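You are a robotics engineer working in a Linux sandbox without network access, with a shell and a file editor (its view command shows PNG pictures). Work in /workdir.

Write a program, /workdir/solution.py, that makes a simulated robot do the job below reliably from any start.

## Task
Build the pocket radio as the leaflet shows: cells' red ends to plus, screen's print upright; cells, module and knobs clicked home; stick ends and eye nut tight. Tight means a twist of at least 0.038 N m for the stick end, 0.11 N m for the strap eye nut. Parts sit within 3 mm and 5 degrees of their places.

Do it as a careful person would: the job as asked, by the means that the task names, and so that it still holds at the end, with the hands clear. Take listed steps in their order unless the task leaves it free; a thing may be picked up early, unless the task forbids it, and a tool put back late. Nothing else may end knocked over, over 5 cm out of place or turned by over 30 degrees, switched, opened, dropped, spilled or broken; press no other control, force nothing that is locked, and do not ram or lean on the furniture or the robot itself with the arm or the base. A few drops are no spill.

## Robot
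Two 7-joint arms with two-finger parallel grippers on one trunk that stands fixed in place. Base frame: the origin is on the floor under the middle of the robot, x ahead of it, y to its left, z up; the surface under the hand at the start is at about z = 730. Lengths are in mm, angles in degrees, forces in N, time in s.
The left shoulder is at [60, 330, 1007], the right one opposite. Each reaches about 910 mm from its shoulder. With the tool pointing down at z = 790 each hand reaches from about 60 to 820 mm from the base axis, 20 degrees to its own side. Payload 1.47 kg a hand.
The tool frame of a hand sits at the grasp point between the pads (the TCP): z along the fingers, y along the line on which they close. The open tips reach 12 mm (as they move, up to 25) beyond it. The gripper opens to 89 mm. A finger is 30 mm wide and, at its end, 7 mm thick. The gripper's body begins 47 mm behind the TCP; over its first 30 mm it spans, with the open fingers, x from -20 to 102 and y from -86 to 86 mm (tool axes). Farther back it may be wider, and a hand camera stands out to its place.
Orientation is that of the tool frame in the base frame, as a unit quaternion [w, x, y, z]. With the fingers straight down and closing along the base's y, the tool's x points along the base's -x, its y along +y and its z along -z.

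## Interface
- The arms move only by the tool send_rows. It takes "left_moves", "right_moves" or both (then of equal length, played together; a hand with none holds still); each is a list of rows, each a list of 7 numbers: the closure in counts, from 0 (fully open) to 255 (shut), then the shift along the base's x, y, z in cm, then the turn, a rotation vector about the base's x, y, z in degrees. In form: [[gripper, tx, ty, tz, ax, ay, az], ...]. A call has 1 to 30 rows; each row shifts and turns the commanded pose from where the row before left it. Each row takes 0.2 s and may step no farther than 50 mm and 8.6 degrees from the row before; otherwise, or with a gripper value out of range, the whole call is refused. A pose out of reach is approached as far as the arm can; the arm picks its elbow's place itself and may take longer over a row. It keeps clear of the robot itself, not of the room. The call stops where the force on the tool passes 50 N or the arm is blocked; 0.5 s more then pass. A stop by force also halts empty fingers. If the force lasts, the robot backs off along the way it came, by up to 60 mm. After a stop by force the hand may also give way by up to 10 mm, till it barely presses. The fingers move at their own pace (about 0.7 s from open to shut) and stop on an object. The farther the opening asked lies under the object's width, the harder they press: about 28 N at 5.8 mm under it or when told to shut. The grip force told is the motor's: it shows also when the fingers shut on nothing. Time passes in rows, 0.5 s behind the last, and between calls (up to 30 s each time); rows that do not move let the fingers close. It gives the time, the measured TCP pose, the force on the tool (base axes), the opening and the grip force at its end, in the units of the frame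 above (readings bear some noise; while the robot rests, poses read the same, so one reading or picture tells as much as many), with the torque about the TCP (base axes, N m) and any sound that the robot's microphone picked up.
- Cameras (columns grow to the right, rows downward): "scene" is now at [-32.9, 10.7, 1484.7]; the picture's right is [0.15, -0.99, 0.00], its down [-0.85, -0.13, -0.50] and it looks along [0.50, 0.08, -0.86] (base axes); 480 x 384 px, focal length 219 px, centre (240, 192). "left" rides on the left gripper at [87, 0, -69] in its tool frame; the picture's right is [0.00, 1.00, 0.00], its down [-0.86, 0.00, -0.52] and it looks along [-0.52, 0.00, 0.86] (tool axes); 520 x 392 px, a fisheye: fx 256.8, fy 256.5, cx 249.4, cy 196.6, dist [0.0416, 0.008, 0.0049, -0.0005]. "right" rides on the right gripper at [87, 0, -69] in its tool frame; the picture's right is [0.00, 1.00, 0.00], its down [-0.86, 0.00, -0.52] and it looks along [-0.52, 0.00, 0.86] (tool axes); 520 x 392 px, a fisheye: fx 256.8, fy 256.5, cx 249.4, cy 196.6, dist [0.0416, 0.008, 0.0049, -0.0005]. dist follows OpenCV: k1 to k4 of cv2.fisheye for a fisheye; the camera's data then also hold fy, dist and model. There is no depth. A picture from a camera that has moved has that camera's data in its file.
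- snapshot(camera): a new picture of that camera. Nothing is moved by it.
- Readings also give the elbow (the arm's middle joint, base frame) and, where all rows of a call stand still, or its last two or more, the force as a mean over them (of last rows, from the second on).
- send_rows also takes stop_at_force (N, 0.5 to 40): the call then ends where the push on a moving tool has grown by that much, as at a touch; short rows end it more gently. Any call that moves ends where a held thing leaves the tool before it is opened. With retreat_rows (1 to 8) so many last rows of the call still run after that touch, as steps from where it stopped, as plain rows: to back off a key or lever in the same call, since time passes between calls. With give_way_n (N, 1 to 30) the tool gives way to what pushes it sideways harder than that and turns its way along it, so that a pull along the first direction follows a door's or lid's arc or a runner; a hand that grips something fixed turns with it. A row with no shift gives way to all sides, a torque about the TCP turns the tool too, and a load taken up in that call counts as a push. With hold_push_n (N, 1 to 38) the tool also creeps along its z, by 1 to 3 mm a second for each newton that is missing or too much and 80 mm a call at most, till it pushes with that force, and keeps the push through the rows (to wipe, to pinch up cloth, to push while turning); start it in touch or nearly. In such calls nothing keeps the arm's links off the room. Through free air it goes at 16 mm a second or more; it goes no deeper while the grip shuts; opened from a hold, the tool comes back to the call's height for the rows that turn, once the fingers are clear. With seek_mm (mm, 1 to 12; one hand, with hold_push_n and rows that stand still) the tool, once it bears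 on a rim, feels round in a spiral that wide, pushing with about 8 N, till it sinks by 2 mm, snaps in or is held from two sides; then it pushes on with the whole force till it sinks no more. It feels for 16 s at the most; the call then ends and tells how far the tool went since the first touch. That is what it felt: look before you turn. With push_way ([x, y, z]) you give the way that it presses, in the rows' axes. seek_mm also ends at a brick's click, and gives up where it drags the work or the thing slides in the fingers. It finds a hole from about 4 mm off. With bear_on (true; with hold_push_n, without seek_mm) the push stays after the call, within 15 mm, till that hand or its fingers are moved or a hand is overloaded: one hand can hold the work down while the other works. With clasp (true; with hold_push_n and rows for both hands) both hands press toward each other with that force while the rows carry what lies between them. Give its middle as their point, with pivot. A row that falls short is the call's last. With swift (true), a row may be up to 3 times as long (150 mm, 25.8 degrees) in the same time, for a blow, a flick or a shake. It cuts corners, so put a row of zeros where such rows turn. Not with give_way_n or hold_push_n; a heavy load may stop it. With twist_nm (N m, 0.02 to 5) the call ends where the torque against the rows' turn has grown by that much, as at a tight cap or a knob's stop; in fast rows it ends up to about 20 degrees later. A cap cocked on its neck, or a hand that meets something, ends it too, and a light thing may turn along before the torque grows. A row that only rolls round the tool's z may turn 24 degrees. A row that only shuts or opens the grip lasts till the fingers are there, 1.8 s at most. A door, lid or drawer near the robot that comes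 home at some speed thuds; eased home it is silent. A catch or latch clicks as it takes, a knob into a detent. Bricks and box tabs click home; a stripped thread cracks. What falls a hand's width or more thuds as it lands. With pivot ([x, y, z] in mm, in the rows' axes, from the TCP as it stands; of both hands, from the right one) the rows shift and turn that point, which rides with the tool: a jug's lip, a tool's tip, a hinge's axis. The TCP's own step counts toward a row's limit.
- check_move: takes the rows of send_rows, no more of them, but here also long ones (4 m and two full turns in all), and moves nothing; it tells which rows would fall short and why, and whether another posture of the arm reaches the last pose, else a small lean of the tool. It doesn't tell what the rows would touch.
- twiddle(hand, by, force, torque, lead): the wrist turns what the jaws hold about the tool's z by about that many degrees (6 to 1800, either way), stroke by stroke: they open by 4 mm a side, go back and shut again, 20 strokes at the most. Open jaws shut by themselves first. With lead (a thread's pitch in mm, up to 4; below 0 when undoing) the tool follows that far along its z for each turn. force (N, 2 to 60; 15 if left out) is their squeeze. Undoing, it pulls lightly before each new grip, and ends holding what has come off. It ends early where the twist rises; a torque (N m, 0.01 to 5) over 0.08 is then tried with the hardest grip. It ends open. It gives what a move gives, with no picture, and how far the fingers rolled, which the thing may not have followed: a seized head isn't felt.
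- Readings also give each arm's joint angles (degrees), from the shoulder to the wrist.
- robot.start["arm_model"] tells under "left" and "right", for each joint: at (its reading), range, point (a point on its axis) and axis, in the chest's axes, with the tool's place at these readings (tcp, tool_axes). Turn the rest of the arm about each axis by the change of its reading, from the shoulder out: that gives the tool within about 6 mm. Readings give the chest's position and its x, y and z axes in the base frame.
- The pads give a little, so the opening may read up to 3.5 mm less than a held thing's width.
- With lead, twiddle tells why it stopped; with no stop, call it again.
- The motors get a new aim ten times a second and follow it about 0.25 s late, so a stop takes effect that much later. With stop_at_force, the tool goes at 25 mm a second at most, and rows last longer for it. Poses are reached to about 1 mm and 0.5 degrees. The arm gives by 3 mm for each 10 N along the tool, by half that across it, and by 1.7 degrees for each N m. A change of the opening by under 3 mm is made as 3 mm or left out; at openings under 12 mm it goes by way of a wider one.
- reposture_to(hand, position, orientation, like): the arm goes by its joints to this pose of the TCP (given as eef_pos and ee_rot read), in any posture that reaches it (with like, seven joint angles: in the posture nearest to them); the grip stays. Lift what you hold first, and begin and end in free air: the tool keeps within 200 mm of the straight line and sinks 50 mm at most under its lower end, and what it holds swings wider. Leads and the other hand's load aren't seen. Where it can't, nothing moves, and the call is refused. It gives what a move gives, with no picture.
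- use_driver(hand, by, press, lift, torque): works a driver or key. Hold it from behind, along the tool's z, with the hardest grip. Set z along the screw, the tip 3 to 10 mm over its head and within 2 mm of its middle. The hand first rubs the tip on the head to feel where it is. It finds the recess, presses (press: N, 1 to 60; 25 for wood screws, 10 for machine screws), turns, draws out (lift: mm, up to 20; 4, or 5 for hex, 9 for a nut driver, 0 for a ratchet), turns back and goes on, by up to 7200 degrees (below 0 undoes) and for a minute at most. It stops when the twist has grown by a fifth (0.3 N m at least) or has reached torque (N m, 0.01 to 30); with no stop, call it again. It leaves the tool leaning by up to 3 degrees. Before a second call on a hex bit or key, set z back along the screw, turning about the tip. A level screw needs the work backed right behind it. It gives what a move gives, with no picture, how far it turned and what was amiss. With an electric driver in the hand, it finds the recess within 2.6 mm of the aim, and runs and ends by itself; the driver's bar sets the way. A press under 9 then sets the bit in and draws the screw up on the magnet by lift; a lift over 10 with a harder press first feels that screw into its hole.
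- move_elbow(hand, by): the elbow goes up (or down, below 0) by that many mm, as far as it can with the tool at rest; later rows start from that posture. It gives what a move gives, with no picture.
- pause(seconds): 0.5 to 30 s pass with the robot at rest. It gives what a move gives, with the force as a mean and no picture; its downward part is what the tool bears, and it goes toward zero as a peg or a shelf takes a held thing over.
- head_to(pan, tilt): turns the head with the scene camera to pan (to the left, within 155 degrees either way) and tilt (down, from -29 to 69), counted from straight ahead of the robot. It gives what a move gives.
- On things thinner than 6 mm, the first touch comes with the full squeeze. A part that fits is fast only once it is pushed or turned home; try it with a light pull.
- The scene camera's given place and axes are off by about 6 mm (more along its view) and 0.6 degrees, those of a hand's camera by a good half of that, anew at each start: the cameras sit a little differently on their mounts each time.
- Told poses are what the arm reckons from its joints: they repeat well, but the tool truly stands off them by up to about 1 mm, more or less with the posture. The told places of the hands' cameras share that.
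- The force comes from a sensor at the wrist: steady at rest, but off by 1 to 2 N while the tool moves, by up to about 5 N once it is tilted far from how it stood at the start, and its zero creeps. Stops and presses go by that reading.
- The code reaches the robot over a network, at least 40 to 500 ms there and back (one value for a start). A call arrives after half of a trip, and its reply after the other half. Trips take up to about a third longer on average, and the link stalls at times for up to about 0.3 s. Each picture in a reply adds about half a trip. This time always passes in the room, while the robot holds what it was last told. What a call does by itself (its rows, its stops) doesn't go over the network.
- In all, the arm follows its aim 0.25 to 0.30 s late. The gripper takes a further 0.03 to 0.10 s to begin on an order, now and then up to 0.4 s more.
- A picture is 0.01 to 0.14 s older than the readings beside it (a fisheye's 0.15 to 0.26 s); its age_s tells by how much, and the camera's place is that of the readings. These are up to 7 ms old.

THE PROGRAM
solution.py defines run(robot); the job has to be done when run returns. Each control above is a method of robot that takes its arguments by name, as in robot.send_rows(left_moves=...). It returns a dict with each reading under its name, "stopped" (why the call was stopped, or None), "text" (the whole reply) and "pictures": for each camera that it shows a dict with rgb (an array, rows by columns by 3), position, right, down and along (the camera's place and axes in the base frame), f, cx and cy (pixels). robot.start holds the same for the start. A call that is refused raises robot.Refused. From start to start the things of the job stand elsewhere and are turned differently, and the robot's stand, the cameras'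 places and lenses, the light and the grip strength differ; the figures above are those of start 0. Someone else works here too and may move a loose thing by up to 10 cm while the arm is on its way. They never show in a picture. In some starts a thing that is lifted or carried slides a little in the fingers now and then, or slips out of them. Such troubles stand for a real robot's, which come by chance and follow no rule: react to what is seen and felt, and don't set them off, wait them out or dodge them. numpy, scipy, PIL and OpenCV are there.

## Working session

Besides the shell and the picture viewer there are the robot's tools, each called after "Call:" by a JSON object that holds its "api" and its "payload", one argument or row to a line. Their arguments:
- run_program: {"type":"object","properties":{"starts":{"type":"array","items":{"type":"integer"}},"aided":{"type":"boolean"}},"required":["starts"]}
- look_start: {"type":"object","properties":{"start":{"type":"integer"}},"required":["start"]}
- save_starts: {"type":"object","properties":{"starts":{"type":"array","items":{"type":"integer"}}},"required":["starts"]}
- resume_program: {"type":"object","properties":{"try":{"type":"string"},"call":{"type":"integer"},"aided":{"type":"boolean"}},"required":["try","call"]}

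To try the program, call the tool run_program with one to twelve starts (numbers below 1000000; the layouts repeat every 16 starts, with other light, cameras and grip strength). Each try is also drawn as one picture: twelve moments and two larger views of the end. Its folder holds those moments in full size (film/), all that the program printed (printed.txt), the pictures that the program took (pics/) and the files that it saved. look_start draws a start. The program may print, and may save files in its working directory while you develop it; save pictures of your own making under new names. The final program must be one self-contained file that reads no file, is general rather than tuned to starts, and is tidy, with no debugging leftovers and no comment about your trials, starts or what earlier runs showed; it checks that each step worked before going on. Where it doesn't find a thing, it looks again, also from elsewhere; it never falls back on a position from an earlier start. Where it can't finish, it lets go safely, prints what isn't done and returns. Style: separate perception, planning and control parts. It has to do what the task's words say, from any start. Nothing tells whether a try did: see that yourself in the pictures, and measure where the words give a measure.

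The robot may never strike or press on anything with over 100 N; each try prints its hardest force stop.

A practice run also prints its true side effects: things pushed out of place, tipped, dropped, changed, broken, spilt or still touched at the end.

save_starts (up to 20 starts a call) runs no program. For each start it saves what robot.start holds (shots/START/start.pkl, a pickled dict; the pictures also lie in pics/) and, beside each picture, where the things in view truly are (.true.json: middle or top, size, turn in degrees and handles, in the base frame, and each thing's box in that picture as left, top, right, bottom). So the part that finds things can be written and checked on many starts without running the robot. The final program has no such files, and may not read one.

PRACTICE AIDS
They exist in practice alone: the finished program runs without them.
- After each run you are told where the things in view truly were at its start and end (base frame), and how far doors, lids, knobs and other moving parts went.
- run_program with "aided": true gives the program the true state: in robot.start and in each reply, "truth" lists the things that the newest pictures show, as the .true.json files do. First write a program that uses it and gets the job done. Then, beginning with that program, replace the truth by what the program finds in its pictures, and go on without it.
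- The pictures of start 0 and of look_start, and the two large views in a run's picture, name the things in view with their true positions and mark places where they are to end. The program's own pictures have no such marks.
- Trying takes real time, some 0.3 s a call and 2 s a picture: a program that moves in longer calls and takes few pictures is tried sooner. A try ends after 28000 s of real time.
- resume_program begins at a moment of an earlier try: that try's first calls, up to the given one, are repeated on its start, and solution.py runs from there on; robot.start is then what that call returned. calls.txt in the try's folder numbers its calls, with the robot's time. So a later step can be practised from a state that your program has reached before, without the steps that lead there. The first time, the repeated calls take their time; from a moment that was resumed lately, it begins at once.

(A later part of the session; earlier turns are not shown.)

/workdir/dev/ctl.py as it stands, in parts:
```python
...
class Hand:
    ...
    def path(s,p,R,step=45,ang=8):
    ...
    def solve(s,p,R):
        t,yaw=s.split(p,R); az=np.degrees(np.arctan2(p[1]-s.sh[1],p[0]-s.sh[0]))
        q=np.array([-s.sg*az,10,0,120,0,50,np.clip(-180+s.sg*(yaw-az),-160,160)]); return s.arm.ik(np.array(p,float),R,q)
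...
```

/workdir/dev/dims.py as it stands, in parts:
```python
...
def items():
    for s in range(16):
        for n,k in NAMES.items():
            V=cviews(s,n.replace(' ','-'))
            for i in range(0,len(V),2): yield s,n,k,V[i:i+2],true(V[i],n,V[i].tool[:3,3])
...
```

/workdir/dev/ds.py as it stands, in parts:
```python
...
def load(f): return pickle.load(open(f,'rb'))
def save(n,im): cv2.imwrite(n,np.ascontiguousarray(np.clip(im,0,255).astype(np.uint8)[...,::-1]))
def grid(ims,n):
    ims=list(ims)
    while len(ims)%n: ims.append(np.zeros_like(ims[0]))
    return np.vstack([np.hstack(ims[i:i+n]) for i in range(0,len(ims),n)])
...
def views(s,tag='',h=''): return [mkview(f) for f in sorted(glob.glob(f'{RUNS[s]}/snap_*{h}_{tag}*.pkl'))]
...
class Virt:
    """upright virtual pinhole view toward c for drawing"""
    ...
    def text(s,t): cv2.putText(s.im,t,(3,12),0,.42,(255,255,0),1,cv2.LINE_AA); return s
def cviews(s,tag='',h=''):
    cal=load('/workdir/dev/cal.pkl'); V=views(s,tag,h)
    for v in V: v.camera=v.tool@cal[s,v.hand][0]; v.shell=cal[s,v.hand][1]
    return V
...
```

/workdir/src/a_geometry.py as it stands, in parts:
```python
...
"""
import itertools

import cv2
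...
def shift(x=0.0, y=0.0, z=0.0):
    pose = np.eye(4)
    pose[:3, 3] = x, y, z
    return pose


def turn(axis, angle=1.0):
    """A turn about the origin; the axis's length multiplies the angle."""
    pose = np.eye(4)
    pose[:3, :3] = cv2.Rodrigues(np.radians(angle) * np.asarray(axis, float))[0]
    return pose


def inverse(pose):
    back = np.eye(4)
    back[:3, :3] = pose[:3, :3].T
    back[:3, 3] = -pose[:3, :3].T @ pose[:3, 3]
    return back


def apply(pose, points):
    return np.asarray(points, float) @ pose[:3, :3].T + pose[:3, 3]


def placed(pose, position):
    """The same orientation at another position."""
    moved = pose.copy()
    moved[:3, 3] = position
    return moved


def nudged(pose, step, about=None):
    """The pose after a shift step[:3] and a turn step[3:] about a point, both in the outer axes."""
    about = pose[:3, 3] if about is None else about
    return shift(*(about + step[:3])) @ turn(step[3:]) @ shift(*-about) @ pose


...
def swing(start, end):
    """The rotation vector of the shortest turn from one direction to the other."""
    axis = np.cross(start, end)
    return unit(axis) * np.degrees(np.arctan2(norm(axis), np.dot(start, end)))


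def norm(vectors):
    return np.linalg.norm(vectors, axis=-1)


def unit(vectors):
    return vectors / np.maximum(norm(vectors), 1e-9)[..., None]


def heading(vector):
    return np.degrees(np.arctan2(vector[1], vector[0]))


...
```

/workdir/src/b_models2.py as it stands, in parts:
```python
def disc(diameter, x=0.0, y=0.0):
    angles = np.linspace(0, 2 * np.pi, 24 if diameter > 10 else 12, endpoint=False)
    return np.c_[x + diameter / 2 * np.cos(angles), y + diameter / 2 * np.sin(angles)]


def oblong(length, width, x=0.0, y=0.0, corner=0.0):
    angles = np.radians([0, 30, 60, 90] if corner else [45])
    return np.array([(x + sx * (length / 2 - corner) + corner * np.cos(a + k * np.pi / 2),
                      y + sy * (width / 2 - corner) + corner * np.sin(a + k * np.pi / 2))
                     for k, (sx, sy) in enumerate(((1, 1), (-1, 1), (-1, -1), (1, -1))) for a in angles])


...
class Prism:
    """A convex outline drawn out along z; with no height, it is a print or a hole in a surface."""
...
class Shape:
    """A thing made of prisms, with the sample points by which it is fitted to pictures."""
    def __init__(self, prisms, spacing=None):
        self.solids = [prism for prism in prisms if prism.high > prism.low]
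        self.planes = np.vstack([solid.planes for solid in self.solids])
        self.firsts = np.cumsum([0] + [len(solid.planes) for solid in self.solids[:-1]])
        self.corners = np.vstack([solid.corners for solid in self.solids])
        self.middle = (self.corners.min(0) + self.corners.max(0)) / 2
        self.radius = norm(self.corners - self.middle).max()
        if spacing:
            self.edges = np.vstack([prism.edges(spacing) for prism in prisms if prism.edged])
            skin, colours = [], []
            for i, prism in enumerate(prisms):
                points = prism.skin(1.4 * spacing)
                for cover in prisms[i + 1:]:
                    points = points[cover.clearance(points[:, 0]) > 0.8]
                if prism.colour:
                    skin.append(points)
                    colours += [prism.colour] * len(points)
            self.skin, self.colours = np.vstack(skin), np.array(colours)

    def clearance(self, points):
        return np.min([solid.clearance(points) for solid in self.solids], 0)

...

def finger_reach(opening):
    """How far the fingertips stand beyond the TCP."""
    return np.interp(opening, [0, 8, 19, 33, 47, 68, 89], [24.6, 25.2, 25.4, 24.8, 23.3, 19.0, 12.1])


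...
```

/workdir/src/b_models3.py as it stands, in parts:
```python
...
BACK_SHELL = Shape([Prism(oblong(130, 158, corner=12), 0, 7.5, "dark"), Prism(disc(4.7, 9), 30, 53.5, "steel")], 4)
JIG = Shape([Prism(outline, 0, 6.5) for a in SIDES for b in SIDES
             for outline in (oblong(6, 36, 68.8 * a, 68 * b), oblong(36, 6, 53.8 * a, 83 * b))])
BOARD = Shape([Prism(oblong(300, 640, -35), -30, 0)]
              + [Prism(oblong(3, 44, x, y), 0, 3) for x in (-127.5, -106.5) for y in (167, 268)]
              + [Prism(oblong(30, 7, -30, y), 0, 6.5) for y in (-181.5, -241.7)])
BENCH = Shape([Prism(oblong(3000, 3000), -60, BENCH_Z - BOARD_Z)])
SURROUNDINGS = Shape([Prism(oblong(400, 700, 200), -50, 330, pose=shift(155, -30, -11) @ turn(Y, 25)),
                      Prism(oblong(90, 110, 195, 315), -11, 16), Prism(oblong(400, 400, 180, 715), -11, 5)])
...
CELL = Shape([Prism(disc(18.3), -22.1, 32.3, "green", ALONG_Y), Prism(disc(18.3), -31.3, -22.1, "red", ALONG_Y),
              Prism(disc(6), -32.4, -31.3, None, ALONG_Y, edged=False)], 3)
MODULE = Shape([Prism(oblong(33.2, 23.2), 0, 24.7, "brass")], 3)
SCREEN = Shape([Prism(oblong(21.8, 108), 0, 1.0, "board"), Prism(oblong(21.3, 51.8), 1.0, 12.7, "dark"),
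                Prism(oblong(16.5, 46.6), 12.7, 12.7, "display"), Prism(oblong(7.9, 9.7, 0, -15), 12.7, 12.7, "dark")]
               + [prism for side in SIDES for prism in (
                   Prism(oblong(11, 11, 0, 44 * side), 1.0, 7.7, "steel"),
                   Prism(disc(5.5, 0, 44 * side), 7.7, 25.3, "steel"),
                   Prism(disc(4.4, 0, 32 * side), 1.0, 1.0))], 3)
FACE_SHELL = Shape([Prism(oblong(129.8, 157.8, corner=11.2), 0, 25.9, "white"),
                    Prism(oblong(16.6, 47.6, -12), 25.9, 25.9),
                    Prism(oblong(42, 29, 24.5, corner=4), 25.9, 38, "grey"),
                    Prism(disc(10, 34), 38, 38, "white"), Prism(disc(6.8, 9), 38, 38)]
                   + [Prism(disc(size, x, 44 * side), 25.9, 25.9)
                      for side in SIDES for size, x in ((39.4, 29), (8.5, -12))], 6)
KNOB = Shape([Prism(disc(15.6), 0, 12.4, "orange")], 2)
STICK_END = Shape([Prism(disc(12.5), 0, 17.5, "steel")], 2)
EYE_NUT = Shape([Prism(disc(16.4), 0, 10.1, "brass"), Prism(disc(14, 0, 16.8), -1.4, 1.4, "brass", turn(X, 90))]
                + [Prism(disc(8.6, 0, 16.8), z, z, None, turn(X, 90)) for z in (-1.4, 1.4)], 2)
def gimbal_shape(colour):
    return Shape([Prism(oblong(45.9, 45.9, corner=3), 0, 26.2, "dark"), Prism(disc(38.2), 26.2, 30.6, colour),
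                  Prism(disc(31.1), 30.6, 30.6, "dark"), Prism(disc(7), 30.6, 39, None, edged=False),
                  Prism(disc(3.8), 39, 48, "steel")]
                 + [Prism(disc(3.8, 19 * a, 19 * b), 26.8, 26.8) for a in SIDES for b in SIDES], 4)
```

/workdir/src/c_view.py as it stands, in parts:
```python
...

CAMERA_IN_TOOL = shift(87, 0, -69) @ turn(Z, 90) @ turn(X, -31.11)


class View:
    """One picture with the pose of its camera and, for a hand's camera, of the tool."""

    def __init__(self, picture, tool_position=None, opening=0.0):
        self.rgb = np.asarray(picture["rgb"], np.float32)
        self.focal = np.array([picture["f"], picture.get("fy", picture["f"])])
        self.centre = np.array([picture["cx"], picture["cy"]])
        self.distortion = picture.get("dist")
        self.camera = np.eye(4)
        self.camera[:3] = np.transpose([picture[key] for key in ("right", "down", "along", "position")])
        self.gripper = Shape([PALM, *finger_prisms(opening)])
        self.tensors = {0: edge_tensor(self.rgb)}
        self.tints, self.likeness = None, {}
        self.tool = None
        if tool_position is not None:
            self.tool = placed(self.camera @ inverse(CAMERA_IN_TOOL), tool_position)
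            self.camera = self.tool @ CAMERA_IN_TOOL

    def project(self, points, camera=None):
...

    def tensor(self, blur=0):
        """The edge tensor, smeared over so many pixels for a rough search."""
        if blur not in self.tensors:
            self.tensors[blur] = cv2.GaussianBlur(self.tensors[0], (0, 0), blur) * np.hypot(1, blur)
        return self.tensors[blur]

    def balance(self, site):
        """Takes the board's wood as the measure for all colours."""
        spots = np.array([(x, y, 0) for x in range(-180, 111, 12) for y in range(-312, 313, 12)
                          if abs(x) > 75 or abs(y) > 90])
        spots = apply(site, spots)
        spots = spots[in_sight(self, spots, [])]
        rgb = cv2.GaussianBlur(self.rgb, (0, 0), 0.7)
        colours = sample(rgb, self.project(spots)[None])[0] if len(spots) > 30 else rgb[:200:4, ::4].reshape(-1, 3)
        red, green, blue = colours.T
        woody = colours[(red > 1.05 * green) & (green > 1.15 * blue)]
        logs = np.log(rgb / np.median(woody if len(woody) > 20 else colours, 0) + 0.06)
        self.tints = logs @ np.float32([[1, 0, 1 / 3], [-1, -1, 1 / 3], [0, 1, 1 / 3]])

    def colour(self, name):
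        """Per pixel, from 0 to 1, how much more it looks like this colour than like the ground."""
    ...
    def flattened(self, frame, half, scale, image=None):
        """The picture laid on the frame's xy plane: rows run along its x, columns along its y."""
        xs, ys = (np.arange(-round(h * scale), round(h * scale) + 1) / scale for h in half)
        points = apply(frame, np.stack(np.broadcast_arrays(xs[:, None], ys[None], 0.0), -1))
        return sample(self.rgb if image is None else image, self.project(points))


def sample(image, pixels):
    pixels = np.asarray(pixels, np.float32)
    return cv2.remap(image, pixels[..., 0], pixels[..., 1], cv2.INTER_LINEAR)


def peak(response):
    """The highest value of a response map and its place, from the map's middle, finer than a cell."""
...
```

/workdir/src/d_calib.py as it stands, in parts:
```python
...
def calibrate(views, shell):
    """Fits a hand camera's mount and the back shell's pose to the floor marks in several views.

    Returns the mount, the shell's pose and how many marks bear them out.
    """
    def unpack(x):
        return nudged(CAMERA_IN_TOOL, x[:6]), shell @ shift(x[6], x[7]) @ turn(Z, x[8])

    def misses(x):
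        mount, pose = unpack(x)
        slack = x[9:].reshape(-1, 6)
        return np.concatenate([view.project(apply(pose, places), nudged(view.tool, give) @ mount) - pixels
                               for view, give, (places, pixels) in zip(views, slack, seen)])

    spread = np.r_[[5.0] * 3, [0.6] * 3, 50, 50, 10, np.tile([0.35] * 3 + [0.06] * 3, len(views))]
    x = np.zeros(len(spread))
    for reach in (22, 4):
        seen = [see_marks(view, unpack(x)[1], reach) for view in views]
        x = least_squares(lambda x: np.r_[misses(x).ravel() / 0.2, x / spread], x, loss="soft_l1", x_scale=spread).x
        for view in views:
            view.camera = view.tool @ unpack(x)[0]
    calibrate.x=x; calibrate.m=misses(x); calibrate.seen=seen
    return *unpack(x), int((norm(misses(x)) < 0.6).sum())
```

```bash
cd /workdir && cp -r src src_old && python3 - <<'E'
import re
p='src/a_geometry.py'; s=open(p).read()
s=s.replace("import itertools\n","import functools\nimport itertools\n")
open(p,'w').write(s)

p='src/b_models2.py'; s=open(p).read()
s=s.replace('''        self.radius = norm(self.corners - self.middle).max()
        if spacing:
            self.edges = np.vstack([prism.edges(spacing) for prism in prisms if prism.edged])
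            skin, colours = [], []
            for i, prism in enumerate(prisms):
                points = prism.skin(1.4 * spacing)
                for cover in prisms[i + 1:]:
                    points = points[cover.clearance(points[:, 0]) > 0.8]
                if prism.colour:
                    skin.append(points)
                    colours += [prism.colour] * len(points)
            self.skin, self.colours = np.vstack(skin), np.array(colours)
''','''        self.radius = norm(self.corners - self.middle).max()
        self.points = self.corners
        if spacing:
            self.edges = np.vstack([prism.edges(spacing) for prism in prisms if prism.edged])
            self.points = np.vstack([self.corners, self.edges[:, 0]])
            skin, colours = [np.zeros((0, 2, 3))], []
            for i, prism in enumerate(prisms):
                if prism.colour:
                    points = prism.skin(1.4 * spacing)
                    for cover in prisms[i + 1:]:
                        points = points[cover.clearance(points[:, 0]) > 0.8]
                    skin.append(points)
                    colours += [prism.colour] * len(points)
            self.skin, self.colours = np.vstack(skin), np.array(colours)
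''')
i=s.index("def finger_reach")
s=s[:i]+'''class Thing:
    """A shape at a pose. A part also has its kind and a score for how well the pictures bore it out."""

    def __init__(self, shape, pose, kind=None, score=0.0):
        self.shape, self.pose, self.kind, self.score = shape, pose, kind, score
        self.back = inverse(pose)
        self.middle = apply(pose, shape.middle)

    def at(self, pose):
        return Thing(self.shape, pose, self.kind, self.score)

    def points(self):
        return apply(self.pose, self.shape.points)

    def clearance(self, points):
        return self.shape.clearance(apply(self.back, points))

    def hides(self, points, eye):
        return self.shape.hides(apply(self.back, points), apply(self.back, eye))

    def gap(self, others, most=30.0):
        """The smallest distance to the other things, up to a limit; below zero where they overlap."""
        own = self.points()
        for other in others:
            close = own[norm(own - other.middle) < other.shape.radius + most]
            if len(close):
                most = min(most, other.clearance(close).min(), self.clearance(other.points()).min())
        return most


# The hand, in the tool's frame.
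DOWN = turn(Y, 180)
WIDEST = 88.8
PALM = Prism(oblong(46, 172, 3), -150, -47)
WRIST = Prism(disc(92), -250, -110)
HAND_CAMERA = Prism(oblong(76, 90, 64), -110, -47)
CAMERA_IN_TOOL = shift(87, 0, -69) @ turn(Z, 90) @ turn(X, -31.11)


def finger_reach(opening):
    """How far the fingertips stand beyond the TCP."""
    return np.interp(opening, [0, 8, 19, 33, 47, 68, 89], [24.6, 25.2, 25.4, 24.8, 23.3, 19.0, 12.1])


def finger_prisms(opening):
    """The two fingers with their links."""
    tip, half = finger_reach(opening), opening / 2
    return [prism for side in (1, -1) for prism in (
        Prism(oblong(30, 40, 0, tip - 20, corner=5), -half * side - 3.5 * (side + 1), -half * side - 3.5 * (side - 1),
              pose=turn(X, 90)),
        Prism(oblong(20, 12, 0, side * (half + 6)), tip - 40, tip - 7),
        Prism(oblong(36, 20, 0, side * (half + 11)), -50, tip - 38),
        Prism(oblong(28, 42, 0, side * (half + 22)), -50, tip - 52))]


@functools.lru_cache(None)
def hand_shape(opening):
    return Shape([*finger_prisms(opening), PALM, WRIST, HAND_CAMERA], 8)
'''
open(p,'w').write(s)
E
cat > src/b_models4.py <<'E'


# Colours against the board's wood, as log(red / green), log(blue / green) and log brightness: mean and spread.
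COLOURS = {"wood": ((0.0, 0.0, -0.03), (0.04, 0.055, 0.28)), "mat": ((-0.31, 0.16, -0.1), (0.05, 0.045, 0.3)),
           "red": ((0.8, 0.1, -0.6), (0.3, 0.13, 0.45)), "green": ((-0.72, -0.33, -0.4), (0.18, 0.12, 0.35)),
           "blue": ((-0.48, 0.72, -0.6), (0.15, 0.16, 0.5)), "orange": ((0.36, -0.37, -0.25), (0.12, 0.2, 0.35)),
           "brass": ((0.06, -0.42, -0.25), (0.09, 0.22, 0.45)), "white": ((-0.13, 0.25, 0.3), (0.05, 0.06, 0.28)),
           "grey": ((-0.14, 0.28, -0.38), (0.04, 0.05, 0.25)), "steel": ((-0.11, 0.2, 0.05), (0.06, 0.08, 0.35)),
           "display": ((-0.19, 0.18, 0.28), (0.05, 0.07, 0.2)), "board": ((-0.45, -0.08, -0.67), (0.17, 0.12, 0.33)),
           "dark": ((-0.1, 0.17, -1.0), (0.13, 0.16, 0.4))}

UPRIGHT = np.eye(4)
LYING = turn(Y, 90)
ROUND = 30


@dataclasses.dataclass(eq=False)
class Kind:
    """A sort of part.

    colours, blob: what gives it away in a picture, and the width of that patch.
    sure: the score from which a fit counts as the part.
    rests: the orientations in which it can lie, each with the turn about the vertical after which it looks the same.
    symmetry: the turn about its own z after which it fits its seat again.
    grips, spare_grips: ways to hold it from above, as the place of the fingertips' middle, the turn of the
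        jaws about z and the width; the spare ones leave no room for the fingers inside the radio.
    bore: the diameter of a hole that alone tells its bottom from its top.
    ribbed: whether ribs alone tell its top from its other sides.
    """

    name: str
    shape: Shape
    colours: tuple
    blob: int
    sure: float
    rests: list
    symmetry: int
    grips: list
    spare_grips: list = ()
    bore: float = 0.0
    ribbed: bool = False


def gimbal_kind(name, colour):
    return Kind(name, gimbal_shape(colour), (colour, "dark"), 22, 0.6, [(UPRIGHT, 90), (LYING, 360)], 90,
                [((0, 0, 18), 90, 46)], [((0, y, 18), 90, 46) for y in (-14, 14)])


# From the largest to the smallest.
KINDS = {kind.name: kind for kind in (
    Kind("face shell", FACE_SHELL, ("white",), 60, 0.6, [(UPRIGHT, 360)], 360,
         [((24.5, 0, 28), 0, 29.5), ((24.5, 0, 28), 90, 42)]),
    Kind("screen board", SCREEN, ("board", "display"), 36, 0.55, [(UPRIGHT, 360)], 360,
         [((0, y, 3.5), 90, 21.3) for y in (-20, 20)], [((0, y, 5), 90, 21.3) for y in (-30, 0, 30)]),
    gimbal_kind("pitch gimbal", "blue"),
    gimbal_kind("throttle gimbal", "red"),
    Kind("cell", CELL, ("green",), 18, 0.6, [(UPRIGHT, 360)], 360, [((0, 0, -5.5), 90, 18.3)],
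         [((0, y, -3.5), 90, 18.3) for y in (-28, -14, 0, 14, 28)] + [((x, 0, -3.5), 0, 64.5) for x in (-8, 0, 8)]),
    Kind("link module", MODULE, ("brass",), 15, 0.64, [(UPRIGHT, 180), (LYING, 180)], 180,
         [((0, 0, 12), 0, 23.5)], [((0, 0, 15), 90, 33.5), ((12, 0, 15), 0, 23.5)], ribbed=True),
    Kind("eye nut", EYE_NUT, ("brass",), 8, 0.5,
         [(LYING @ turn(Z, roll), 360) for roll in (0, 60, 120)] + [(turn(Y, 115) @ turn(Z, 90), 360), (UPRIGHT, 180)],
         ROUND, [((0, 0, 2.5), 0, 16.4)]),
    Kind("knob", KNOB, ("orange",), 7, 0.48, [(UPRIGHT, 0), (LYING, 180)], ROUND,
         [((0, 0, 2.5), 0, 15.8)], [((8, 0, 6), 0, 15.8)], bore=6.0),
    Kind("stick end", STICK_END, ("steel",), 7, 0.5, [(LYING, 180), (UPRIGHT, 0)], ROUND,
         [((0, 0, 5), 0, 12.5)], [((8, 0, 9), 0, 12.5)], bore=3.8))}


@dataclasses.dataclass(eq=False)
class Step:
    """One part's way into the radio.

    seat: where its origin ends, in the shell's frame.
    rim: how high over the seat it can first hit something.
    caught: from how high over the seat it is guided, and may be pushed or turned home.
    push: the force that clicks it home. thread: the pitch and the twist that makes it tight.
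    """

    name: str
    kind: Kind
    seat: tuple
    rim: float
    caught: float
    push: float = 0.0
    thread: tuple = ()


# In the leaflet's order.
STEPS = (
    Step("left cell", KINDS["cell"], (-42, 37.5, 14), 14, 9, push=22),
    Step("right cell", KINDS["cell"], (-42, -37.5, 14), 14, 9, push=22),
    Step("link module", KINDS["link module"], (35.5, 0, 3), 10, 5.5, push=26),
    Step("screen board", KINDS["screen board"], (-12, 0, 18), 9, 2.2),
    Step("throttle gimbal", KINDS["throttle gimbal"], (29, 44, 3), 12, 2.2),
    Step("pitch gimbal", KINDS["pitch gimbal"], (29, -44, 3), 12, 2.2),
    Step("face shell", KINDS["face shell"], (0, 0, 8), 24, 2.0),
    Step("eye nut", KINDS["eye nut"], (9, 0, 46), 8, 6, thread=(0.8, 0.16)),
    Step("left knob", KINDS["knob"], (-12, 44, 36), 8, 6, push=24),
    Step("right knob", KINDS["knob"], (-12, -44, 36), 8, 6, push=24),
    Step("left stick end", KINDS["stick end"], (29, 44, 44), 8, 6, thread=(0.7, 0.06)),
    Step("right stick end", KINDS["stick end"], (29, -44, 44), 8, 6, thread=(0.7, 0.06)))
E
sed -i 's/^import functools$/import dataclasses\nimport functools/' src/a_geometry.py
python3 - <<'E'
p='/workdir/src/b_models3.py'; s=open(p).read()
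s=s.replace("BENCH = Shape([Prism(oblong(3000, 3000), -60, BENCH_Z - BOARD_Z)])","BENCH = Shape([Prism(oblong(1000, 1500, 230, 290), -60, BENCH_Z - BOARD_Z)])\nWORK_AREA = (-45, 25, 0), (197, 455)")
s=s.replace("pose=shift(155, -30, -11) @ turn(Y, 25)","pose=shift(148, -50, -11) @ turn(Y, 26)").replace("oblong(400, 700, 200), -50, 330","oblong(400, 500, 200), -50, 330")
open(p,'w').write(s)
p='/workdir/src/c_view.py'; s=open(p).read()
s=s.replace("CAMERA_IN_TOOL = shift(87, 0, -69) @ turn(Z, 90) @ turn(X, -31.11)\n\n\n","")
s=s.replace('''    def __init__(self, picture, tool_position=None, opening=0.0):''','''    def __init__(self, picture, tool_position=None, opening=0.0, mount=CAMERA_IN_TOOL):''')
s=s.replace('''        self.gripper = Shape([PALM, *finger_prisms(opening)])
''','').replace('''        self.tool = None
        if tool''','''        if tool''').replace('''            self.camera = self.tool @ CAMERA_IN_TOOL
''','''            self.camera = self.tool @ mount
            self.gripper = Thing(Shape([PALM, *finger_prisms(opening)]), self.tool)
''')
s=s.replace("in_sight(self, spots, [])","in_sight(self, spots)")
open(p,'w').write(s)
p='/workdir/src/d_calib.py'; s=open(p).read()
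s=s.replace("    calibrate.x=x; calibrate.m=misses(x); calibrate.seen=seen\n","")
s='''

def find_shell(view, guess, half):
    """The dark back shell on its light board, within a window around the guess: its pose and a score."""
    template = np.ones((91, 105), np.float32)
    template[12:-12, 12:-12] = 0
    best = -1.0, guess
    for yaw in range(-30, 31, 5):
        frame = guess @ turn(Z, yaw)
        patch = np.log(view.flattened(frame @ shift(z=6), np.add(half, (90, 104)), 0.5)[..., 0] + 20)
        score, offset = peak(cv2.matchTemplate(patch, template, cv2.TM_CCOEFF_NORMED))
        best = max(best, (score, frame @ shift(*2 * offset)), key=lambda match: match[0])
    return best[::-1]
'''+s
open(p,'w').write(s)
E
cat > src/e_fit.py <<'E'


def edge_tensor(rgb):
    """Per pixel, how strongly the colour changes in each direction, apart from the local brightness."""
    mixed = rgb @ np.float32([[0.33, 1.1, 0.0], [0.34, -1.1, 1.0], [0.33, 0.0, -1.0]])
    mixed = cv2.GaussianBlur(mixed, (0, 0), 0.6)
    level = cv2.GaussianBlur(mixed[..., 0], (0, 0), 7)[..., None] + 25
    gx, gy = (cv2.Sobel(mixed, cv2.CV_32F, *order, ksize=3, scale=1 / 8) / level for order in ((1, 0), (0, 1)))
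    return np.dstack([(gx * gx).sum(2), (gx * gy).sum(2), (gy * gy).sum(2)])


def edge_strength(tensor, pixels, normals):
    """The strength of edges that run square to the normals; pixels is (points, samples, 2)."""
    xx, xy, yy = np.moveaxis(sample(tensor, pixels), -1, 0)
    nx, ny = normals.astype(np.float32).T[..., None]
    across = xx * nx * nx + 2 * xy * nx * ny + yy * ny * ny
    return np.sqrt(np.maximum(2 * across - xx - yy, 0))


def in_sight(view, points, blockers=()):
    """Which points lie in the picture and are not hidden by the gripper or the blockers."""
    pixels = view.project(points)
    height, width = view.rgb.shape[:2]
    seen = ((pixels > 4) & (pixels < (width - 5, height - 5))).all(1) & (norm(pixels - view.centre) < 290)
    for thing in [*blockers, view.gripper]:
        seen[seen] = ~thing.hides(points[seen], view.camera[:3, 3])
    return seen


def outline_in(view, thing, blockers=()):
    """The thing's visible edge points, with their pixels, their normals in the picture and their weights."""
    point, tangent, first, second = np.moveaxis(thing.shape.edges, 1, 0)
    sight = unit(apply(thing.back, view.camera[:3, 3]) - point)
    facing = np.sort([(sight * first).sum(1), (sight * second).sum(1)], 0)
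    rim = (facing[0] <= 0) & (facing[1] > 0)
    crease = (facing[0] > 0) & ((first * second).sum(1) < 0.5)
    chosen = np.flatnonzero(rim | crease)
    chosen = chosen[in_sight(view, apply(thing.pose, point[chosen]), [thing, *blockers])]
    points = apply(thing.pose, point[chosen])
    pixels = view.project(points)
    along = view.project(apply(thing.pose, point[chosen] + tangent[chosen])) - pixels
    return points, pixels, unit(along) @ [[0, 1], [-1, 0]], norm(along) * np.where(rim[chosen], 1.0, 0.5)


def edge_offsets(view, pixels, normals, reach):
    """How far along each normal the likeliest edge lies, and how clear it is, from 0 to 1."""
    steps = np.arange(-reach - 0.5, reach + 0.6, 0.5)
    profile = edge_strength(view.tensor(), pixels[:, None] + steps[:, None] * normals[:, None], normals)
    before, here, after = profile[:, :-2], profile[:, 1:-1], profile[:, 2:]
    merit = np.sqrt(here) * np.exp(-(steps[1:-1] / reach) ** 2) * (here > before) * (here >= after)
    best = np.arange(len(pixels)), merit.argmax(1)
    bend = np.minimum(before - 2 * here + after, -1e-9)[best]
    offsets = steps[1:-1][best[1]] + 0.25 * np.clip((before - after)[best] / bend, -1, 1)
    return offsets, np.tanh(here[best] / 0.06) ** 2 * (merit[best] > 0)


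def refine(thing, views, frame, spread, blockers=(), reaches=(4, 3, 2, 1.5)):
    """The thing, moved until its edges lie on those of the views, with its score.

    The spread tells how far its pose may be off, in shifts and turns along the frame's axes.
    """
    axes = np.kron(np.eye(2), frame[:3, :3])
    about, start, step = frame[:3, 3], thing.pose, np.zeros(6)
    for reach in reaches:
        slopes, offsets, weights = [np.zeros((0, 6))], [], []
        for view in views:
            points, pixels, normals, weight = outline_in(view, thing, blockers)
            if len(points):
                offset, clarity = edge_offsets(view, pixels, normals, reach)
                pull = np.transpose([((view.project(points + 0.1 * axis) - pixels) * normals).sum(1) * 10
                                     for axis in (X, Y, Z)])
                slopes.append(np.c_[pull, np.radians(np.cross(points - about, pull))] @ axes)
                offsets += [*offset]
                weights += [*(weight * clarity)]
        slopes, offsets, change = np.vstack(slopes), np.array(offsets), np.zeros(6)
        for _ in range(4):
            trust = weights / (1 + ((offsets - slopes @ change) / (0.35 * reach)) ** 2)
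            change = np.linalg.solve((slopes.T * trust) @ slopes + np.diag(np.power(spread, -2.0)),
                                     (slopes.T * trust) @ offsets - step * np.power(spread, -2.0))
        step += change
        thing = thing.at(nudged(start, axes @ step, about))
    thing.score = agreement(thing, views, blockers=blockers)[0]
    return thing


def agreement(thing, views, shifts=np.zeros((1, 3)), blockers=(), slack=0.0):
    """How well the views bear out the thing's edges and colours at each shift of its pose, from 0 to 1."""
    shape = thing.shape
    edges, most, colours = np.zeros(len(shifts)), 5.0, {}
    skin, outward = apply(thing.pose, shape.skin[:, 0]), shape.skin[:, 1] @ thing.pose[:3, :3].T
    for view in views:
        slides = view.project(thing.middle + shifts) - view.project(thing.middle)
        _, pixels, normals, weights = outline_in(view, thing, blockers)
        if len(pixels):
            blur = round(0.5 * slack * view.scale_at(thing.middle))
            edges += weights @ np.tanh(edge_strength(view.tensor(blur), pixels[:, None] + slides, normals) / 0.06)
            most += weights.sum()
        chosen = np.flatnonzero((unit(view.camera[:3, 3] - skin) * outward).sum(1) > 0.25)
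        chosen = chosen[in_sight(view, skin[chosen], [thing, *blockers])]
        for name in set(shape.colours[chosen]):
            pixels = view.project(skin[chosen[shape.colours[chosen] == name]])
            colours.setdefault(name, []).append(sample(view.colour(name), pixels[:, None] + slides))
    if not colours:
        return np.zeros(len(shifts))
    colours = [np.vstack(parts) for parts in colours.values()]
    return 0.6 * edges / most + 0.4 * np.average([c.mean(0) for c in colours], 0, [len(c) ** 0.5 for c in colours])
E
python3 - <<'E'
p='/workdir/src/c_view.py'; s=open(p).read()
s=s.replace('''    def tensor(self, blur=0):''','''    def scale_at(self, point):
        """Pixels for each mm at that point."""
        return self.focal[0] / norm(point - self.camera[:3, 3])

    def tensor(self, blur=0):''')
open(p,'w').write(s)
E
cat > src/f_find.py <<'E'


def candidates(kind, views, frame, half):
    """The places within a window where the kind's colours gather in a blob of its size, the best first."""
    frame = placed(frame, (*frame[:2, 3], BOARD_Z + kind.shape.middle[2]))
    half = np.add(half, 2 * kind.blob) // 2 * 2
    cells = np.stack(np.meshgrid(*(np.arange(-h, h + 1, 8.0) for h in half), [0.0], indexing="ij"), -1)
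    totals, cover = 0.0, 1e-6
    for view in views:
        points = apply(frame, cells.reshape(-1, 3))
        weight = in_sight(view, points) * unit(view.camera[:3, 3] - points)[:, 2] ** 4
        maps = np.dstack([view.flattened(frame, half, 0.5, view.colour(name)) for name in kind.colours])
        weight = cv2.resize(weight.reshape(cells.shape[:2]), maps.shape[1::-1])[..., None]
        totals, cover = totals + weight * maps, cover + weight
    response = 1.0
    for layer in np.moveaxis(totals / (cover + 0.02), -1, 0):
        inner, outer = (cv2.GaussianBlur(layer, (0, 0), kind.blob * factor) for factor in (0.35, 0.9))
        response = response * np.maximum(inner - outer, 0)
    response = response ** (1 / len(kind.colours))
    tops = np.argwhere((response >= cv2.dilate(response, np.ones((kind.blob | 1,) * 2))) & (response > 0.02))
    places = [top * 2.0 - half for top in sorted(tops, key=lambda top: -response[tuple(top)])]
    return [apply(frame, (*place, 0)) for place in places if (np.abs(place) <= half - 2 * kind.blob + 2).all()]


def restings(shape, orientation, place, ground):
    """The poses in which the shape could lie about this place: level, or leaning where the ground steps."""
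    pose = shift(*place[:2]) @ orientation @ shift(*-shape.middle)
    points = apply(pose, shape.edges[:, 0])
    points = points[points[:, 2] < points[:, 2].min() + 6]
    slopes = np.mgrid[-0.45:0.46:0.05, -0.45:0.46:0.05].reshape(2, -1).T
    found = {}
    for offset in (0 * X, 6 * X, -6 * X, 6 * Y, -6 * Y):
        heights = ground(points + offset)
        choice = slopes if np.ptp(heights) else np.zeros((1, 2))
        lifts = ((heights - points[:, 2]) - choice @ (points - place)[:, :2].T).max(1)
        best = np.argmin(lifts + 0.5 * norm(choice))
        lean = swing(Z, np.r_[-choice[best], 1])
        key = (*np.round(lean / 8), round(lifts[best] / 4))
        found.setdefault(key, nudged(pose, np.r_[0, 0, lifts[best], lean], np.r_[place[:2], 0]))
    return list(found.values())


def examine(kind, views, place, ground, blockers):
    """The likeliest pose of a part near this place."""
    shape = kind.shape
    slack = max(shape.radius / 12, 1.5)
    steps = np.arange(-5, 6) * max(slack * 0.7, 1.6)
    shifts = np.array([(x, y, 0) for x in steps for y in steps])
    guesses = []
    for rest, period in kind.rests:
        for yaw in np.arange(0, max(period, 1), 10 if shape.radius > 20 else 20):
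            for pose in restings(shape, turn(Z, yaw) @ rest, place, ground):
                scores = agreement(Thing(shape, pose), views, shifts, blockers, slack)
                guesses.append(Thing(shape, shift(*shifts[scores.argmax()]) @ pose, kind, scores.max()))
    fits = [settle(guess, views, ground, blockers, slack) for guess in sorted(guesses, key=lambda g: -g.score)[:5]]
    return settle(max(fits, key=lambda fit: fit.score), views, ground, blockers)


def settle(thing, views, ground, blockers, slack=1.0):
    """Refines the pose of a part that lies on the ground; it may lean only where the ground steps."""
    scale = max(view.scale_at(thing.middle) for view in views)
    heights = ground(thing.middle + 1.1 * (thing.points() - thing.middle))
    spread = [3, 3, 2, 6, 6, 12] if np.ptp(heights) else [3, 3, 0.1, 0.1, 0.1, 12]
    reaches = np.geomspace(max(1.5 * slack * scale, 2.5), 1.5, 5).round(1)
    return refine(thing, views, shift(*thing.middle), spread, blockers, reaches)


class World:
    """What is known of the workplace: its fixed things, the radio as built so far and the loose parts."""

    def __init__(self, site):
        self.site = site
        self.floor = [Thing(BENCH, site), Thing(BOARD, site), Thing(JIG, site)]
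        self.surroundings = Thing(SURROUNDINGS, site)
        self.radio, self.loose, self.boxes = [], [], []
        for thing in self.floor:
            self.bear_on(thing)
        self.build_in(Thing(BACK_SHELL, site))

    def bear_on(self, thing):
        """Takes the thing's wider solids as ground on which a part may lie."""
        for solid in thing.shape.solids:
            corners = apply(inverse(self.site) @ thing.pose, solid.corners)
            if np.ptp(corners, axis=0)[:2].prod() > 100:
                self.boxes.append((corners.min(0), corners.max(0)))

    def build_in(self, thing):
        self.radio.append(thing)
        self.bear_on(thing)

    def ground(self, points):
        """The height of what lies fixed under each point."""
        local, (low, high) = apply(inverse(self.site), points)[:, None, :2], np.moveaxis(self.boxes, 1, 0)
        over = ((local > low[:, :2]) & (local < high[:, :2])).all(2)
        return BOARD_Z + np.where(over, high[:, 2], BENCH_Z - BOARD_Z).max(1)

    def lacking(self, kind, loose=None):
        """How many parts of the kind are neither built in nor known to lie somewhere."""
        known = self.radio + (self.loose if loose is None else loose)
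        return sum(step.kind is kind for step in STEPS) - sum(thing.kind is kind for thing in known)

    def others(self, thing):
        return self.radio + [other for other in self.loose if other is not thing]

    def near(self, place, things, reach):
        return [thing for thing in things if norm((thing.middle - place)[:2]) < reach + thing.shape.radius]

    def search(self, views, centre, half, hints=()):
        """Adds the lacking parts that the views show within a window; the hints are tried first."""
        known, fits = self.loose, []
        for kind in KINDS.values():
            count = self.lacking(kind, known)
            if count < 1:
                continue
            larger = [thing for thing in self.loose if thing in known or thing.shape.radius > 1.3 * kind.shape.radius]
            places = [hint.middle for hint in hints if hint.kind is kind]
            places += [place for place in candidates(kind, views, placed(self.site, centre), half)
                       if all(norm((place - other)[:2]) > 8 for other in places)]
            clear = 0
            for place in [place for place in places if self.could_lie(place, larger)][:count + 3]:
                blockers = self.near(place, self.radio + larger, 70 + kind.shape.radius)
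                fit = examine(kind, views, place, self.ground, blockers)
                if fit.score > kind.sure and fit.gap([self.surroundings, *self.radio[1:]], 0) > -3:
                    fits.append(fit)
                    clear += fit.score > kind.sure + 0.2
                if clear == count:
                    break
            self.loose = list(known)
            for fit in sorted(fits, key=lambda fit: fit.kind.sure - fit.score):
                if self.lacking(fit.kind) > 0 and fit.gap(self.loose, 0) > -3:
                    self.loose.append(fit)

    def could_lie(self, place, things):
        """Whether the place is on the bench and not taken by one of the things."""
        column = np.array([(*place[:2], z) for z in range(735, 780, 8)])
        centre, half = WORK_AREA
        return ((np.abs(apply(inverse(self.site), place) - centre)[:2] < half).all()
                and all(thing.clearance(column).min() > 1 for thing in [self.surroundings, *things]))
E
python3 - <<'E'
p='/workdir/dev/ds.py'; s=open(p).read()
s=s.replace("def cviews(s,tag='',h=''):","INV={'cell':'lithium cell','link module':'link module','screen board':'screen board','throttle gimbal':'throttle gimbal','pitch gimbal':'pitch gimbal','face shell':'radio face shell','knob':'trim knob','stick end':'stick end','eye nut':'strap eye nut'}\ndef cviews(s,tag='',h=''):")
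open(p,'w').write(s)
E
cat > dev/test_survey.py <<'E'
import sys; sys.path.insert(0,'/workdir/dev')
from ds import *
import time
res={}; bad=[]; out={}
for s in range(int(sys.argv[1]),16,2):
    V=cviews(s,'survey'); site=V[0].shell; t0=time.time()
    st=load(f'/workdir/shots/{s}/start.pkl'); p,sc=find_shell(View(st['pictures']['scene']),shift(500,0,BOARD_Z),(300,350)); msg=f'scene {p[:2,3]-site[:2,3]} {heading(p[:3,0]):.0f} {sc:.2f}'
    for h in('left','right'):
        p2,sc=find_shell(views(s,'cal',h)[0],p,(50,50)); msg+=f' | {p2[:2,3]-site[:2,3]} {heading(p2[:3,0]):.0f} {sc:.2f}'
    for v in V: v.balance(site)
    T={(t['name'],tuple(t['centre'])):t for v in V for t in v.truth}
    W=World(site); W.search(V,apply(site,WORK_AREA[0]),WORK_AREA[1]); out[s]=[(t.kind.name,t.pose) for t in W.loose]
    for t in W.loose:
        k=t.kind.name; e=min(norm(t.middle-np.array(c)) for (n,c) in T if n==INV[k])
        if e>6: print(s,k,'sc %.2f e %.0f'%(t.score,e),(t.middle-site[:3,3]).round()); bad+=[Virt(min(V,key=lambda v:norm(v.camera[:3,3]-t.middle)),t.middle,80,160).text(f'{s} {k} {e:.0f}').im]
    print(s,'t %.0f'%(time.time()-t0),msg,[k for k,K in KINDS.items() if W.lacking(K)])
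pickle.dump(out,open(f'/workdir/dev/survey{sys.argv[1]}.pkl','wb'))
if bad: save(f'/workdir/pics/s{sys.argv[1]}.png',grid(bad[:32],8))
E
rm -f pics/s0.png pics/s1.png
export OMP_NUM_THREADS=1 OPENBLAS_NUM_THREADS=1; python3 dev/test_survey.py 0 > /tmp/a.txt 2>&1 & python3 dev/test_survey.py 1 > /tmp/b.txt 2>&1; wait; cat /tmp/a.txt /tmp/b.txt
```

```text
0 stick end sc 0.67 e 243 [ 64. -72.   9.]
0 eye nut sc 0.65 e 8 [-121.   95.    7.]
0 t 15 scene [ -5.38 -10.69] 0 0.65 | [-4.72 -2.88] 0 0.79 | [-2.64  3.69] 0 0.77 []
2 stick end sc 0.66 e 294 [-247. -312.   -5.]
2 eye nut sc 0.54 e 9 [   1. -246.   12.]
2 t 16 scene [ 12.48 -11.85] 0 0.77 | [-0.5   0.24] 0 0.77 | [-4.61 -5.26] 0 0.73 []
4 t 15 scene [-0.07  8.63] 0 0.71 | [-5.41 -0.47] 0 0.77 | [-5.37 -0.96] 0 0.80 []
6 t 13 scene [ 4.89 -1.01] -5 0.55 | [-5.76  3.51] 0 0.68 | [-7.01 -1.57] 0 0.70 []
8 eye nut sc 0.60 e 104 [ -94. -105.    7.]
8 knob sc 0.51 e 114 [ -45. -203.    6.]
8 t 15 scene [-15.7   8. ] 0 0.74 | [-1.61  1.47] 0 0.79 | [-0.04 -0.06] 0 0.79 []
10 eye nut sc 0.60 e 109 [ -66. -238.   12.]
10 knob sc 0.50 e 106 [-140. -164.    8.]
10 t 16 scene [12.21  0.48] 0 0.70 | [-2.83  1.24] 0 0.76 | [0.93 2.45] 0 0.77 []
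12 t 14 scene [2.71 6.73] 0 0.72 | [-2.24 -1.35] 0 0.74 | [-8.11 -6.02] 5 0.75 []
14 stick end sc 0.59 e 290 [-178. -140.    6.]
14 t 20 scene [-5.91 19.15] 0 0.65 | [-5.34  0.51] 0 0.79 | [-0.19  2.26] 0 0.80 []
1 stick end sc 0.66 e 288 [64. 72. 12.]
1 t 13 scene [22.73  9.41] 0 0.61 | [-5.26  2.43] 0 0.76 | [-2.57  2.03] 0 0.75 []
3 t 15 scene [0.37 4.23] 0 0.65 | [-2.79  1.16] 0 0.79 | [-1.38 -0.36] 0 0.78 []
5 stick end sc 0.60 e 101 [-67. -61.  12.]
5 eye nut sc 0.57 e 622 [ -16. -318.    3.]
5 t 17 scene [ -2.69 -10.88] 0 0.64 | [-6.61 -3.04] 0 0.75 | [-5.85 -0.54] 0 0.75 ['knob']
7 stick end sc 0.64 e 211 [-66. -59.  12.]
7 eye nut sc 0.59 e 8 [-180. -177.   10.]
7 t 16 scene [ 3.48 13.32] 0 0.64 | [-2.07  0.54] 0 0.69 | [-0.85  4.9 ] 0 0.78 []
9 stick end sc 0.76 e 214 [  92. -313.    6.]
9 stick end sc 0.62 e 90 [-65. -68.  11.]
9 t 20 scene [-406.28  -58.12] 0 0.56 | [-406.28  -58.12] 0 -1.00 | [-406.28  -58.12] 0 -1.00 []
11 t 16 scene [-0.37  3.1 ] 0 0.71 | [-0.16  1.51] 0 0.74 | [-3.93 -1.26] 0 0.78 []
13 t 12 scene [5.03 6.39] 0 0.67 | [-2.01  0.53] 0 0.75 | [ 0.56 -1.53] 0 0.77 ['screen board']
15 stick end sc 0.64 e 225 [-66. -66.  12.]
15 t 17 scene [-320.29   67.86] 0 0.63 | [-320.29   67.86] 0 -1.00 | [-320.29   67.86] 0 -1.00 []
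```

```bash
cd /workdir && cat > /tmp/t.py <<'E'
import sys; sys.path.insert(0,'/workdir/dev')
from ds import *
V=cviews(13,'survey'); site=V[0].shell
for v in V: v.balance(site)
c=np.array([t['centre'] for v in V for t in v.truth if t['name']=='screen board'][0]); print(c-site[:3,3])
K=KINDS['screen board']; print([(p-site[:3,3]).round() for p in candidates(K,V,placed(site,apply(site,WORK_AREA[0])),WORK_AREA[1])])
ims=[]
for v in V[2:]:
    ims.append(Virt(v,c,200,250).im)
    for n in('board','display'):
        r=v.rgb; v.rgb=np.dstack([v.colour(n)*255]*3); ims.append(Virt(v,c,200,250).im); v.rgb=r
save('pics/a.png',grid(ims,6))
E
python3 /tmp/t.py
```

```text
[-209.05 -197.43    2.  ]
[array([ 62., 259.,  13.]), array([112., 313.,  13.]), array([ 10., 307.,  13.]), array([-47., -15.,  13.])]
```

View /workdir/pics/a.png

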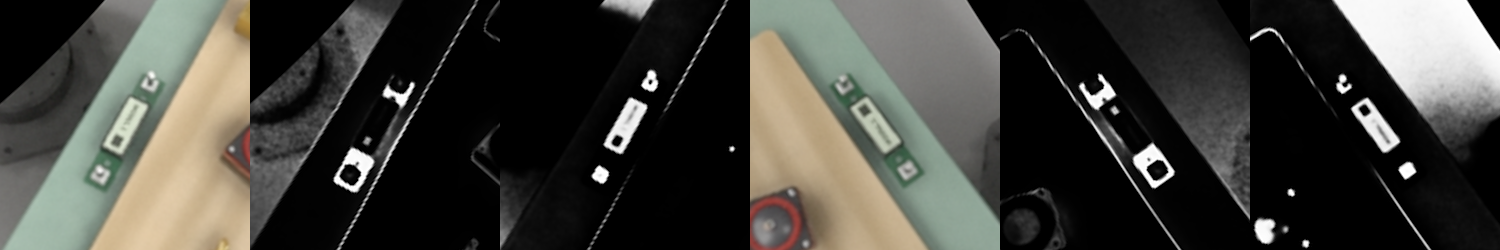

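```bash
cd /workdir && python3 - <<'E'
p='src/f_find.py'; s=open(p).read()
i=s.index("def candidates"); j=s.index("def restings")
s=s[:i]+'''def on_bench(site, points, margin=0.0):
    centre, half = WORK_AREA
    return (np.abs(apply(inverse(site), points) - centre)[..., :2] < np.add(half, margin)).all(-1)


def candidates(kind, views, site, centre, half):
    """The places within a window where the kind's colours gather in a blob of its size, the best first."""
    frame = placed(site, (*centre[:2], BOARD_Z + kind.shape.middle[2]))
    half = np.add(half, 2 * kind.blob) // 2 * 2
    cells = np.stack(np.meshgrid(*(np.arange(-h, h + 1, 8.0) for h in half), [0.0], indexing="ij"), -1)
    points = apply(frame, cells.reshape(-1, 3))
    totals, cover = 0.0, 0.02
    for view in views:
        weight = in_sight(view, points) * on_bench(site, points, 8) * unit(view.camera[:3, 3] - points)[:, 2] ** 4
        maps = np.dstack([view.flattened(frame, half, 0.5, view.colour(name)) for name in kind.colours])
        weight = cv2.resize(weight.reshape(cells.shape[:2]), maps.shape[1::-1])[..., None]
        totals, cover = totals + weight * maps, cover + weight
    main, *beside = np.moveaxis(totals / cover, -1, 0)
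    inner, outer = (cv2.GaussianBlur(main, (0, 0), kind.blob * factor) for factor in (0.35, 0.9))
    response = inner - outer
    for layer in beside:
        response *= np.tanh(cv2.GaussianBlur(layer, (0, 0), 0.6 * kind.blob) / 0.05)
    tops = np.argwhere((response >= cv2.dilate(response, np.ones((kind.blob | 1,) * 2))) & (response > 0.015))
    places = [top * 2.0 - half for top in sorted(tops, key=lambda top: -response[tuple(top)])]
    return [apply(frame, (*place, 0)) for place in places if (np.abs(place) <= half - 2 * kind.blob + 2).all()]


'''+s[j:]
i=s.index("    def search(self")
s=s[:i]+'''    def search(self, views, centre, half, hints=(), on_radio=False):
        """Adds the lacking parts that the views show within a window; the hints are tried first."""
        known, fits = self.loose, []
        for kind in KINDS.values():
            count = self.lacking(kind, known)
            if count < 1:
                continue
            larger = [thing for thing in self.loose if thing in known or thing.shape.radius > 1.6 * kind.shape.radius]
            taken = [self.surroundings, *larger] + ([] if on_radio else [self.floor[-1], *self.radio])
            places = [hint.middle for hint in hints if hint.kind is kind]
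            shunned = places + [ghost.middle for ghost in self.ghosts if ghost.kind is kind]
            places += [place for place in candidates(kind, views, self.site, centre, half)
                       if all(norm((place - other)[:2]) > 9 for other in shunned) and self.is_free(place, taken)]
            clear = 0
            for place in places[:count + 3]:
                blockers = self.near(place, self.radio + larger, 70 + kind.shape.radius)
                fit = examine(kind, views, place, self.ground, blockers)
                if fit.score > kind.sure and self.is_credible(fit, views, blockers):
                    fits.append(fit)
                    clear += fit.score > kind.sure + 0.25
                if clear == count:
                    break
            self.loose = list(known)
            for fit in sorted(fits, key=lambda fit: fit.kind.sure - fit.score):
                if self.lacking(fit.kind) > 0 and fit.gap(self.loose, 0) > -3:
                    self.loose.append(fit)

    def is_free(self, place, things):
        column = np.array([(*place[:2], z) for z in range(735, 780, 8)])
        return on_bench(self.site, place) and all(thing.clearance(column).min() > 1 for thing in things)

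    def is_credible(self, fit, views, blockers):
        """Whether a fit lies on the bench, sticks in nothing fixed and is mostly in plain view."""
        plain, whole = (sum(outline_in(view, fit, things)[3].sum() for view in views) for things in (blockers, []))
        return (on_bench(self.site, fit.middle) and plain > 0.5 * whole
                and fit.gap([self.surroundings, *self.radio[1:]], 0) > -3)
'''
s=s.replace("self.radio, self.loose, self.boxes = [], [], []","self.radio, self.loose, self.ghosts, self.boxes = [], [], [], []")
open(p,'w').write(s)
p='src/b_models4.py'; s=open(p).read()
s=s.replace('("board", "display"), 36,','("display", "board"), 26,')
open(p,'w').write(s)
p='src/d_calib.py'; s=open(p).read()
s=s.replace('''        patch = np.log(view.flattened(frame @ shift(z=6), np.add(half, (90, 104)), 0.5)[..., 0] + 20)
        score, offset = peak(cv2.matchTemplate(patch, template, cv2.TM_CCOEFF_NORMED))
''','''        patch = view.flattened(frame @ shift(z=6), np.add(half, (90, 104)), 0.5) @ np.float32([1, 0, -0.7])
        patch = np.log(np.maximum(patch, 0) + 25)
        contrast = cv2.matchTemplate(patch, template, cv2.TM_CCOEFF) / template.var() / template.size
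        score, offset = peak(cv2.matchTemplate(patch, template, cv2.TM_CCOEFF_NORMED) * np.tanh(np.abs(contrast) * 2))
''')
open(p,'w').write(s)
E
rm -f pics/s0.png pics/s1.png
export OMP_NUM_THREADS=1 OPENBLAS_NUM_THREADS=1; python3 dev/test_survey.py 0 > /tmp/a.txt 2>&1 & python3 dev/test_survey.py 1 > /tmp/b.txt 2>&1; wait; cat /tmp/a.txt /tmp/b.txt
```

```text
0 eye nut sc 0.65 e 8 [-121.   95.    7.]
0 t 18 scene [ -4.98 -10.42] 0 0.69 | [-4.02 -3.49] 0 0.80 | [-1.81  3.03] 0 0.78 ['stick end']
2 eye nut sc 0.55 e 340 [-114.   82.   12.]
2 t 17 scene [ 12.52 -12.36] 0 0.70 | [-0.02 -0.37] 0 0.77 | [-3.91 -5.64] 0 0.73 []
4 t 17 scene [-0.07  8.13] 0 0.73 | [-4.73 -0.41] 0 0.77 | [-4.46 -1.8 ] 0 0.79 []
6 t 16 scene [ 5.46 -0.3 ] -5 0.58 | [-5.07  3.59] 0 0.70 | [-6.11 -2.02] 0 0.72 []
8 eye nut sc 0.57 e 9 [ -42. -203.   12.]
8 t 15 scene [-15.46   7.69] 0 0.71 | [-0.95  1.06] 0 0.81 | [ 0.61 -0.27] 0 0.79 []
10 eye nut sc 0.60 e 109 [ -66. -238.   12.]
10 t 17 scene [12.2  -0.41] 0 0.68 | [-1.6  0.2] 0 0.76 | [1.89 1.46] 0 0.76 []
12 t 15 scene [2.69 6.74] 0 0.67 | [-1.5  -1.65] 0 0.72 | [-7.64 -6.5 ] 0 0.74 []
14 knob sc 0.61 e 186 [ 22. 130.   8.]
14 stick end sc 0.59 e 290 [-178. -140.    6.]
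14 t 19 scene [-5.81 18.32] 0 0.57 | [-4.4   0.02] 0 0.80 | [0.78 1.78] 0 0.79 ['screen board']
1 t 15 scene [22.71  9.29] 0 0.60 | [-4.46  1.67] 0 0.78 | [-1.88  1.45] 0 0.79 []
3 t 17 scene [0.62 4.21] 0 0.56 | [-2.41  1.21] 0 0.73 | [-0.56 -0.63] 0 0.71 []
5 t 15 scene [ -2.8  -10.12] 0 0.60 | [-5.82 -3.28] 0 0.76 | [-5.11 -0.66] 0 0.76 ['eye nut']
7 stick end sc 0.62 e 244 [ 63. -70.  11.]
7 eye nut sc 0.59 e 8 [-180. -177.   10.]
7 t 19 scene [ 3.94 12.8 ] 0 0.64 | [-1.63 -0.03] 0 0.67 | [-0.49  4.57] 0 0.75 []
9 t 18 scene [6.95 4.49] 0 0.61 | [-1.48  0.26] 0 0.65 | [-5.4  -0.75] 0 0.76 []
11 t 18 scene [-0.27  3.13] 0 0.71 | [0.61 1.33] 0 0.73 | [-2.83 -1.73] 0 0.76 []
13 t 16 scene [4.63 6.2 ] 0 0.66 | [-0.73  0.22] 0 0.75 | [ 1.66 -1.94] 0 0.75 []
15 stick end sc 0.65 e 228 [ 64. -71.  12.]
15 t 17 scene [-0.63  1.13] 0 0.61 | [-3.75 -1.37] 0 0.67 | [-2.45 -2.52] 0 0.72 []
```

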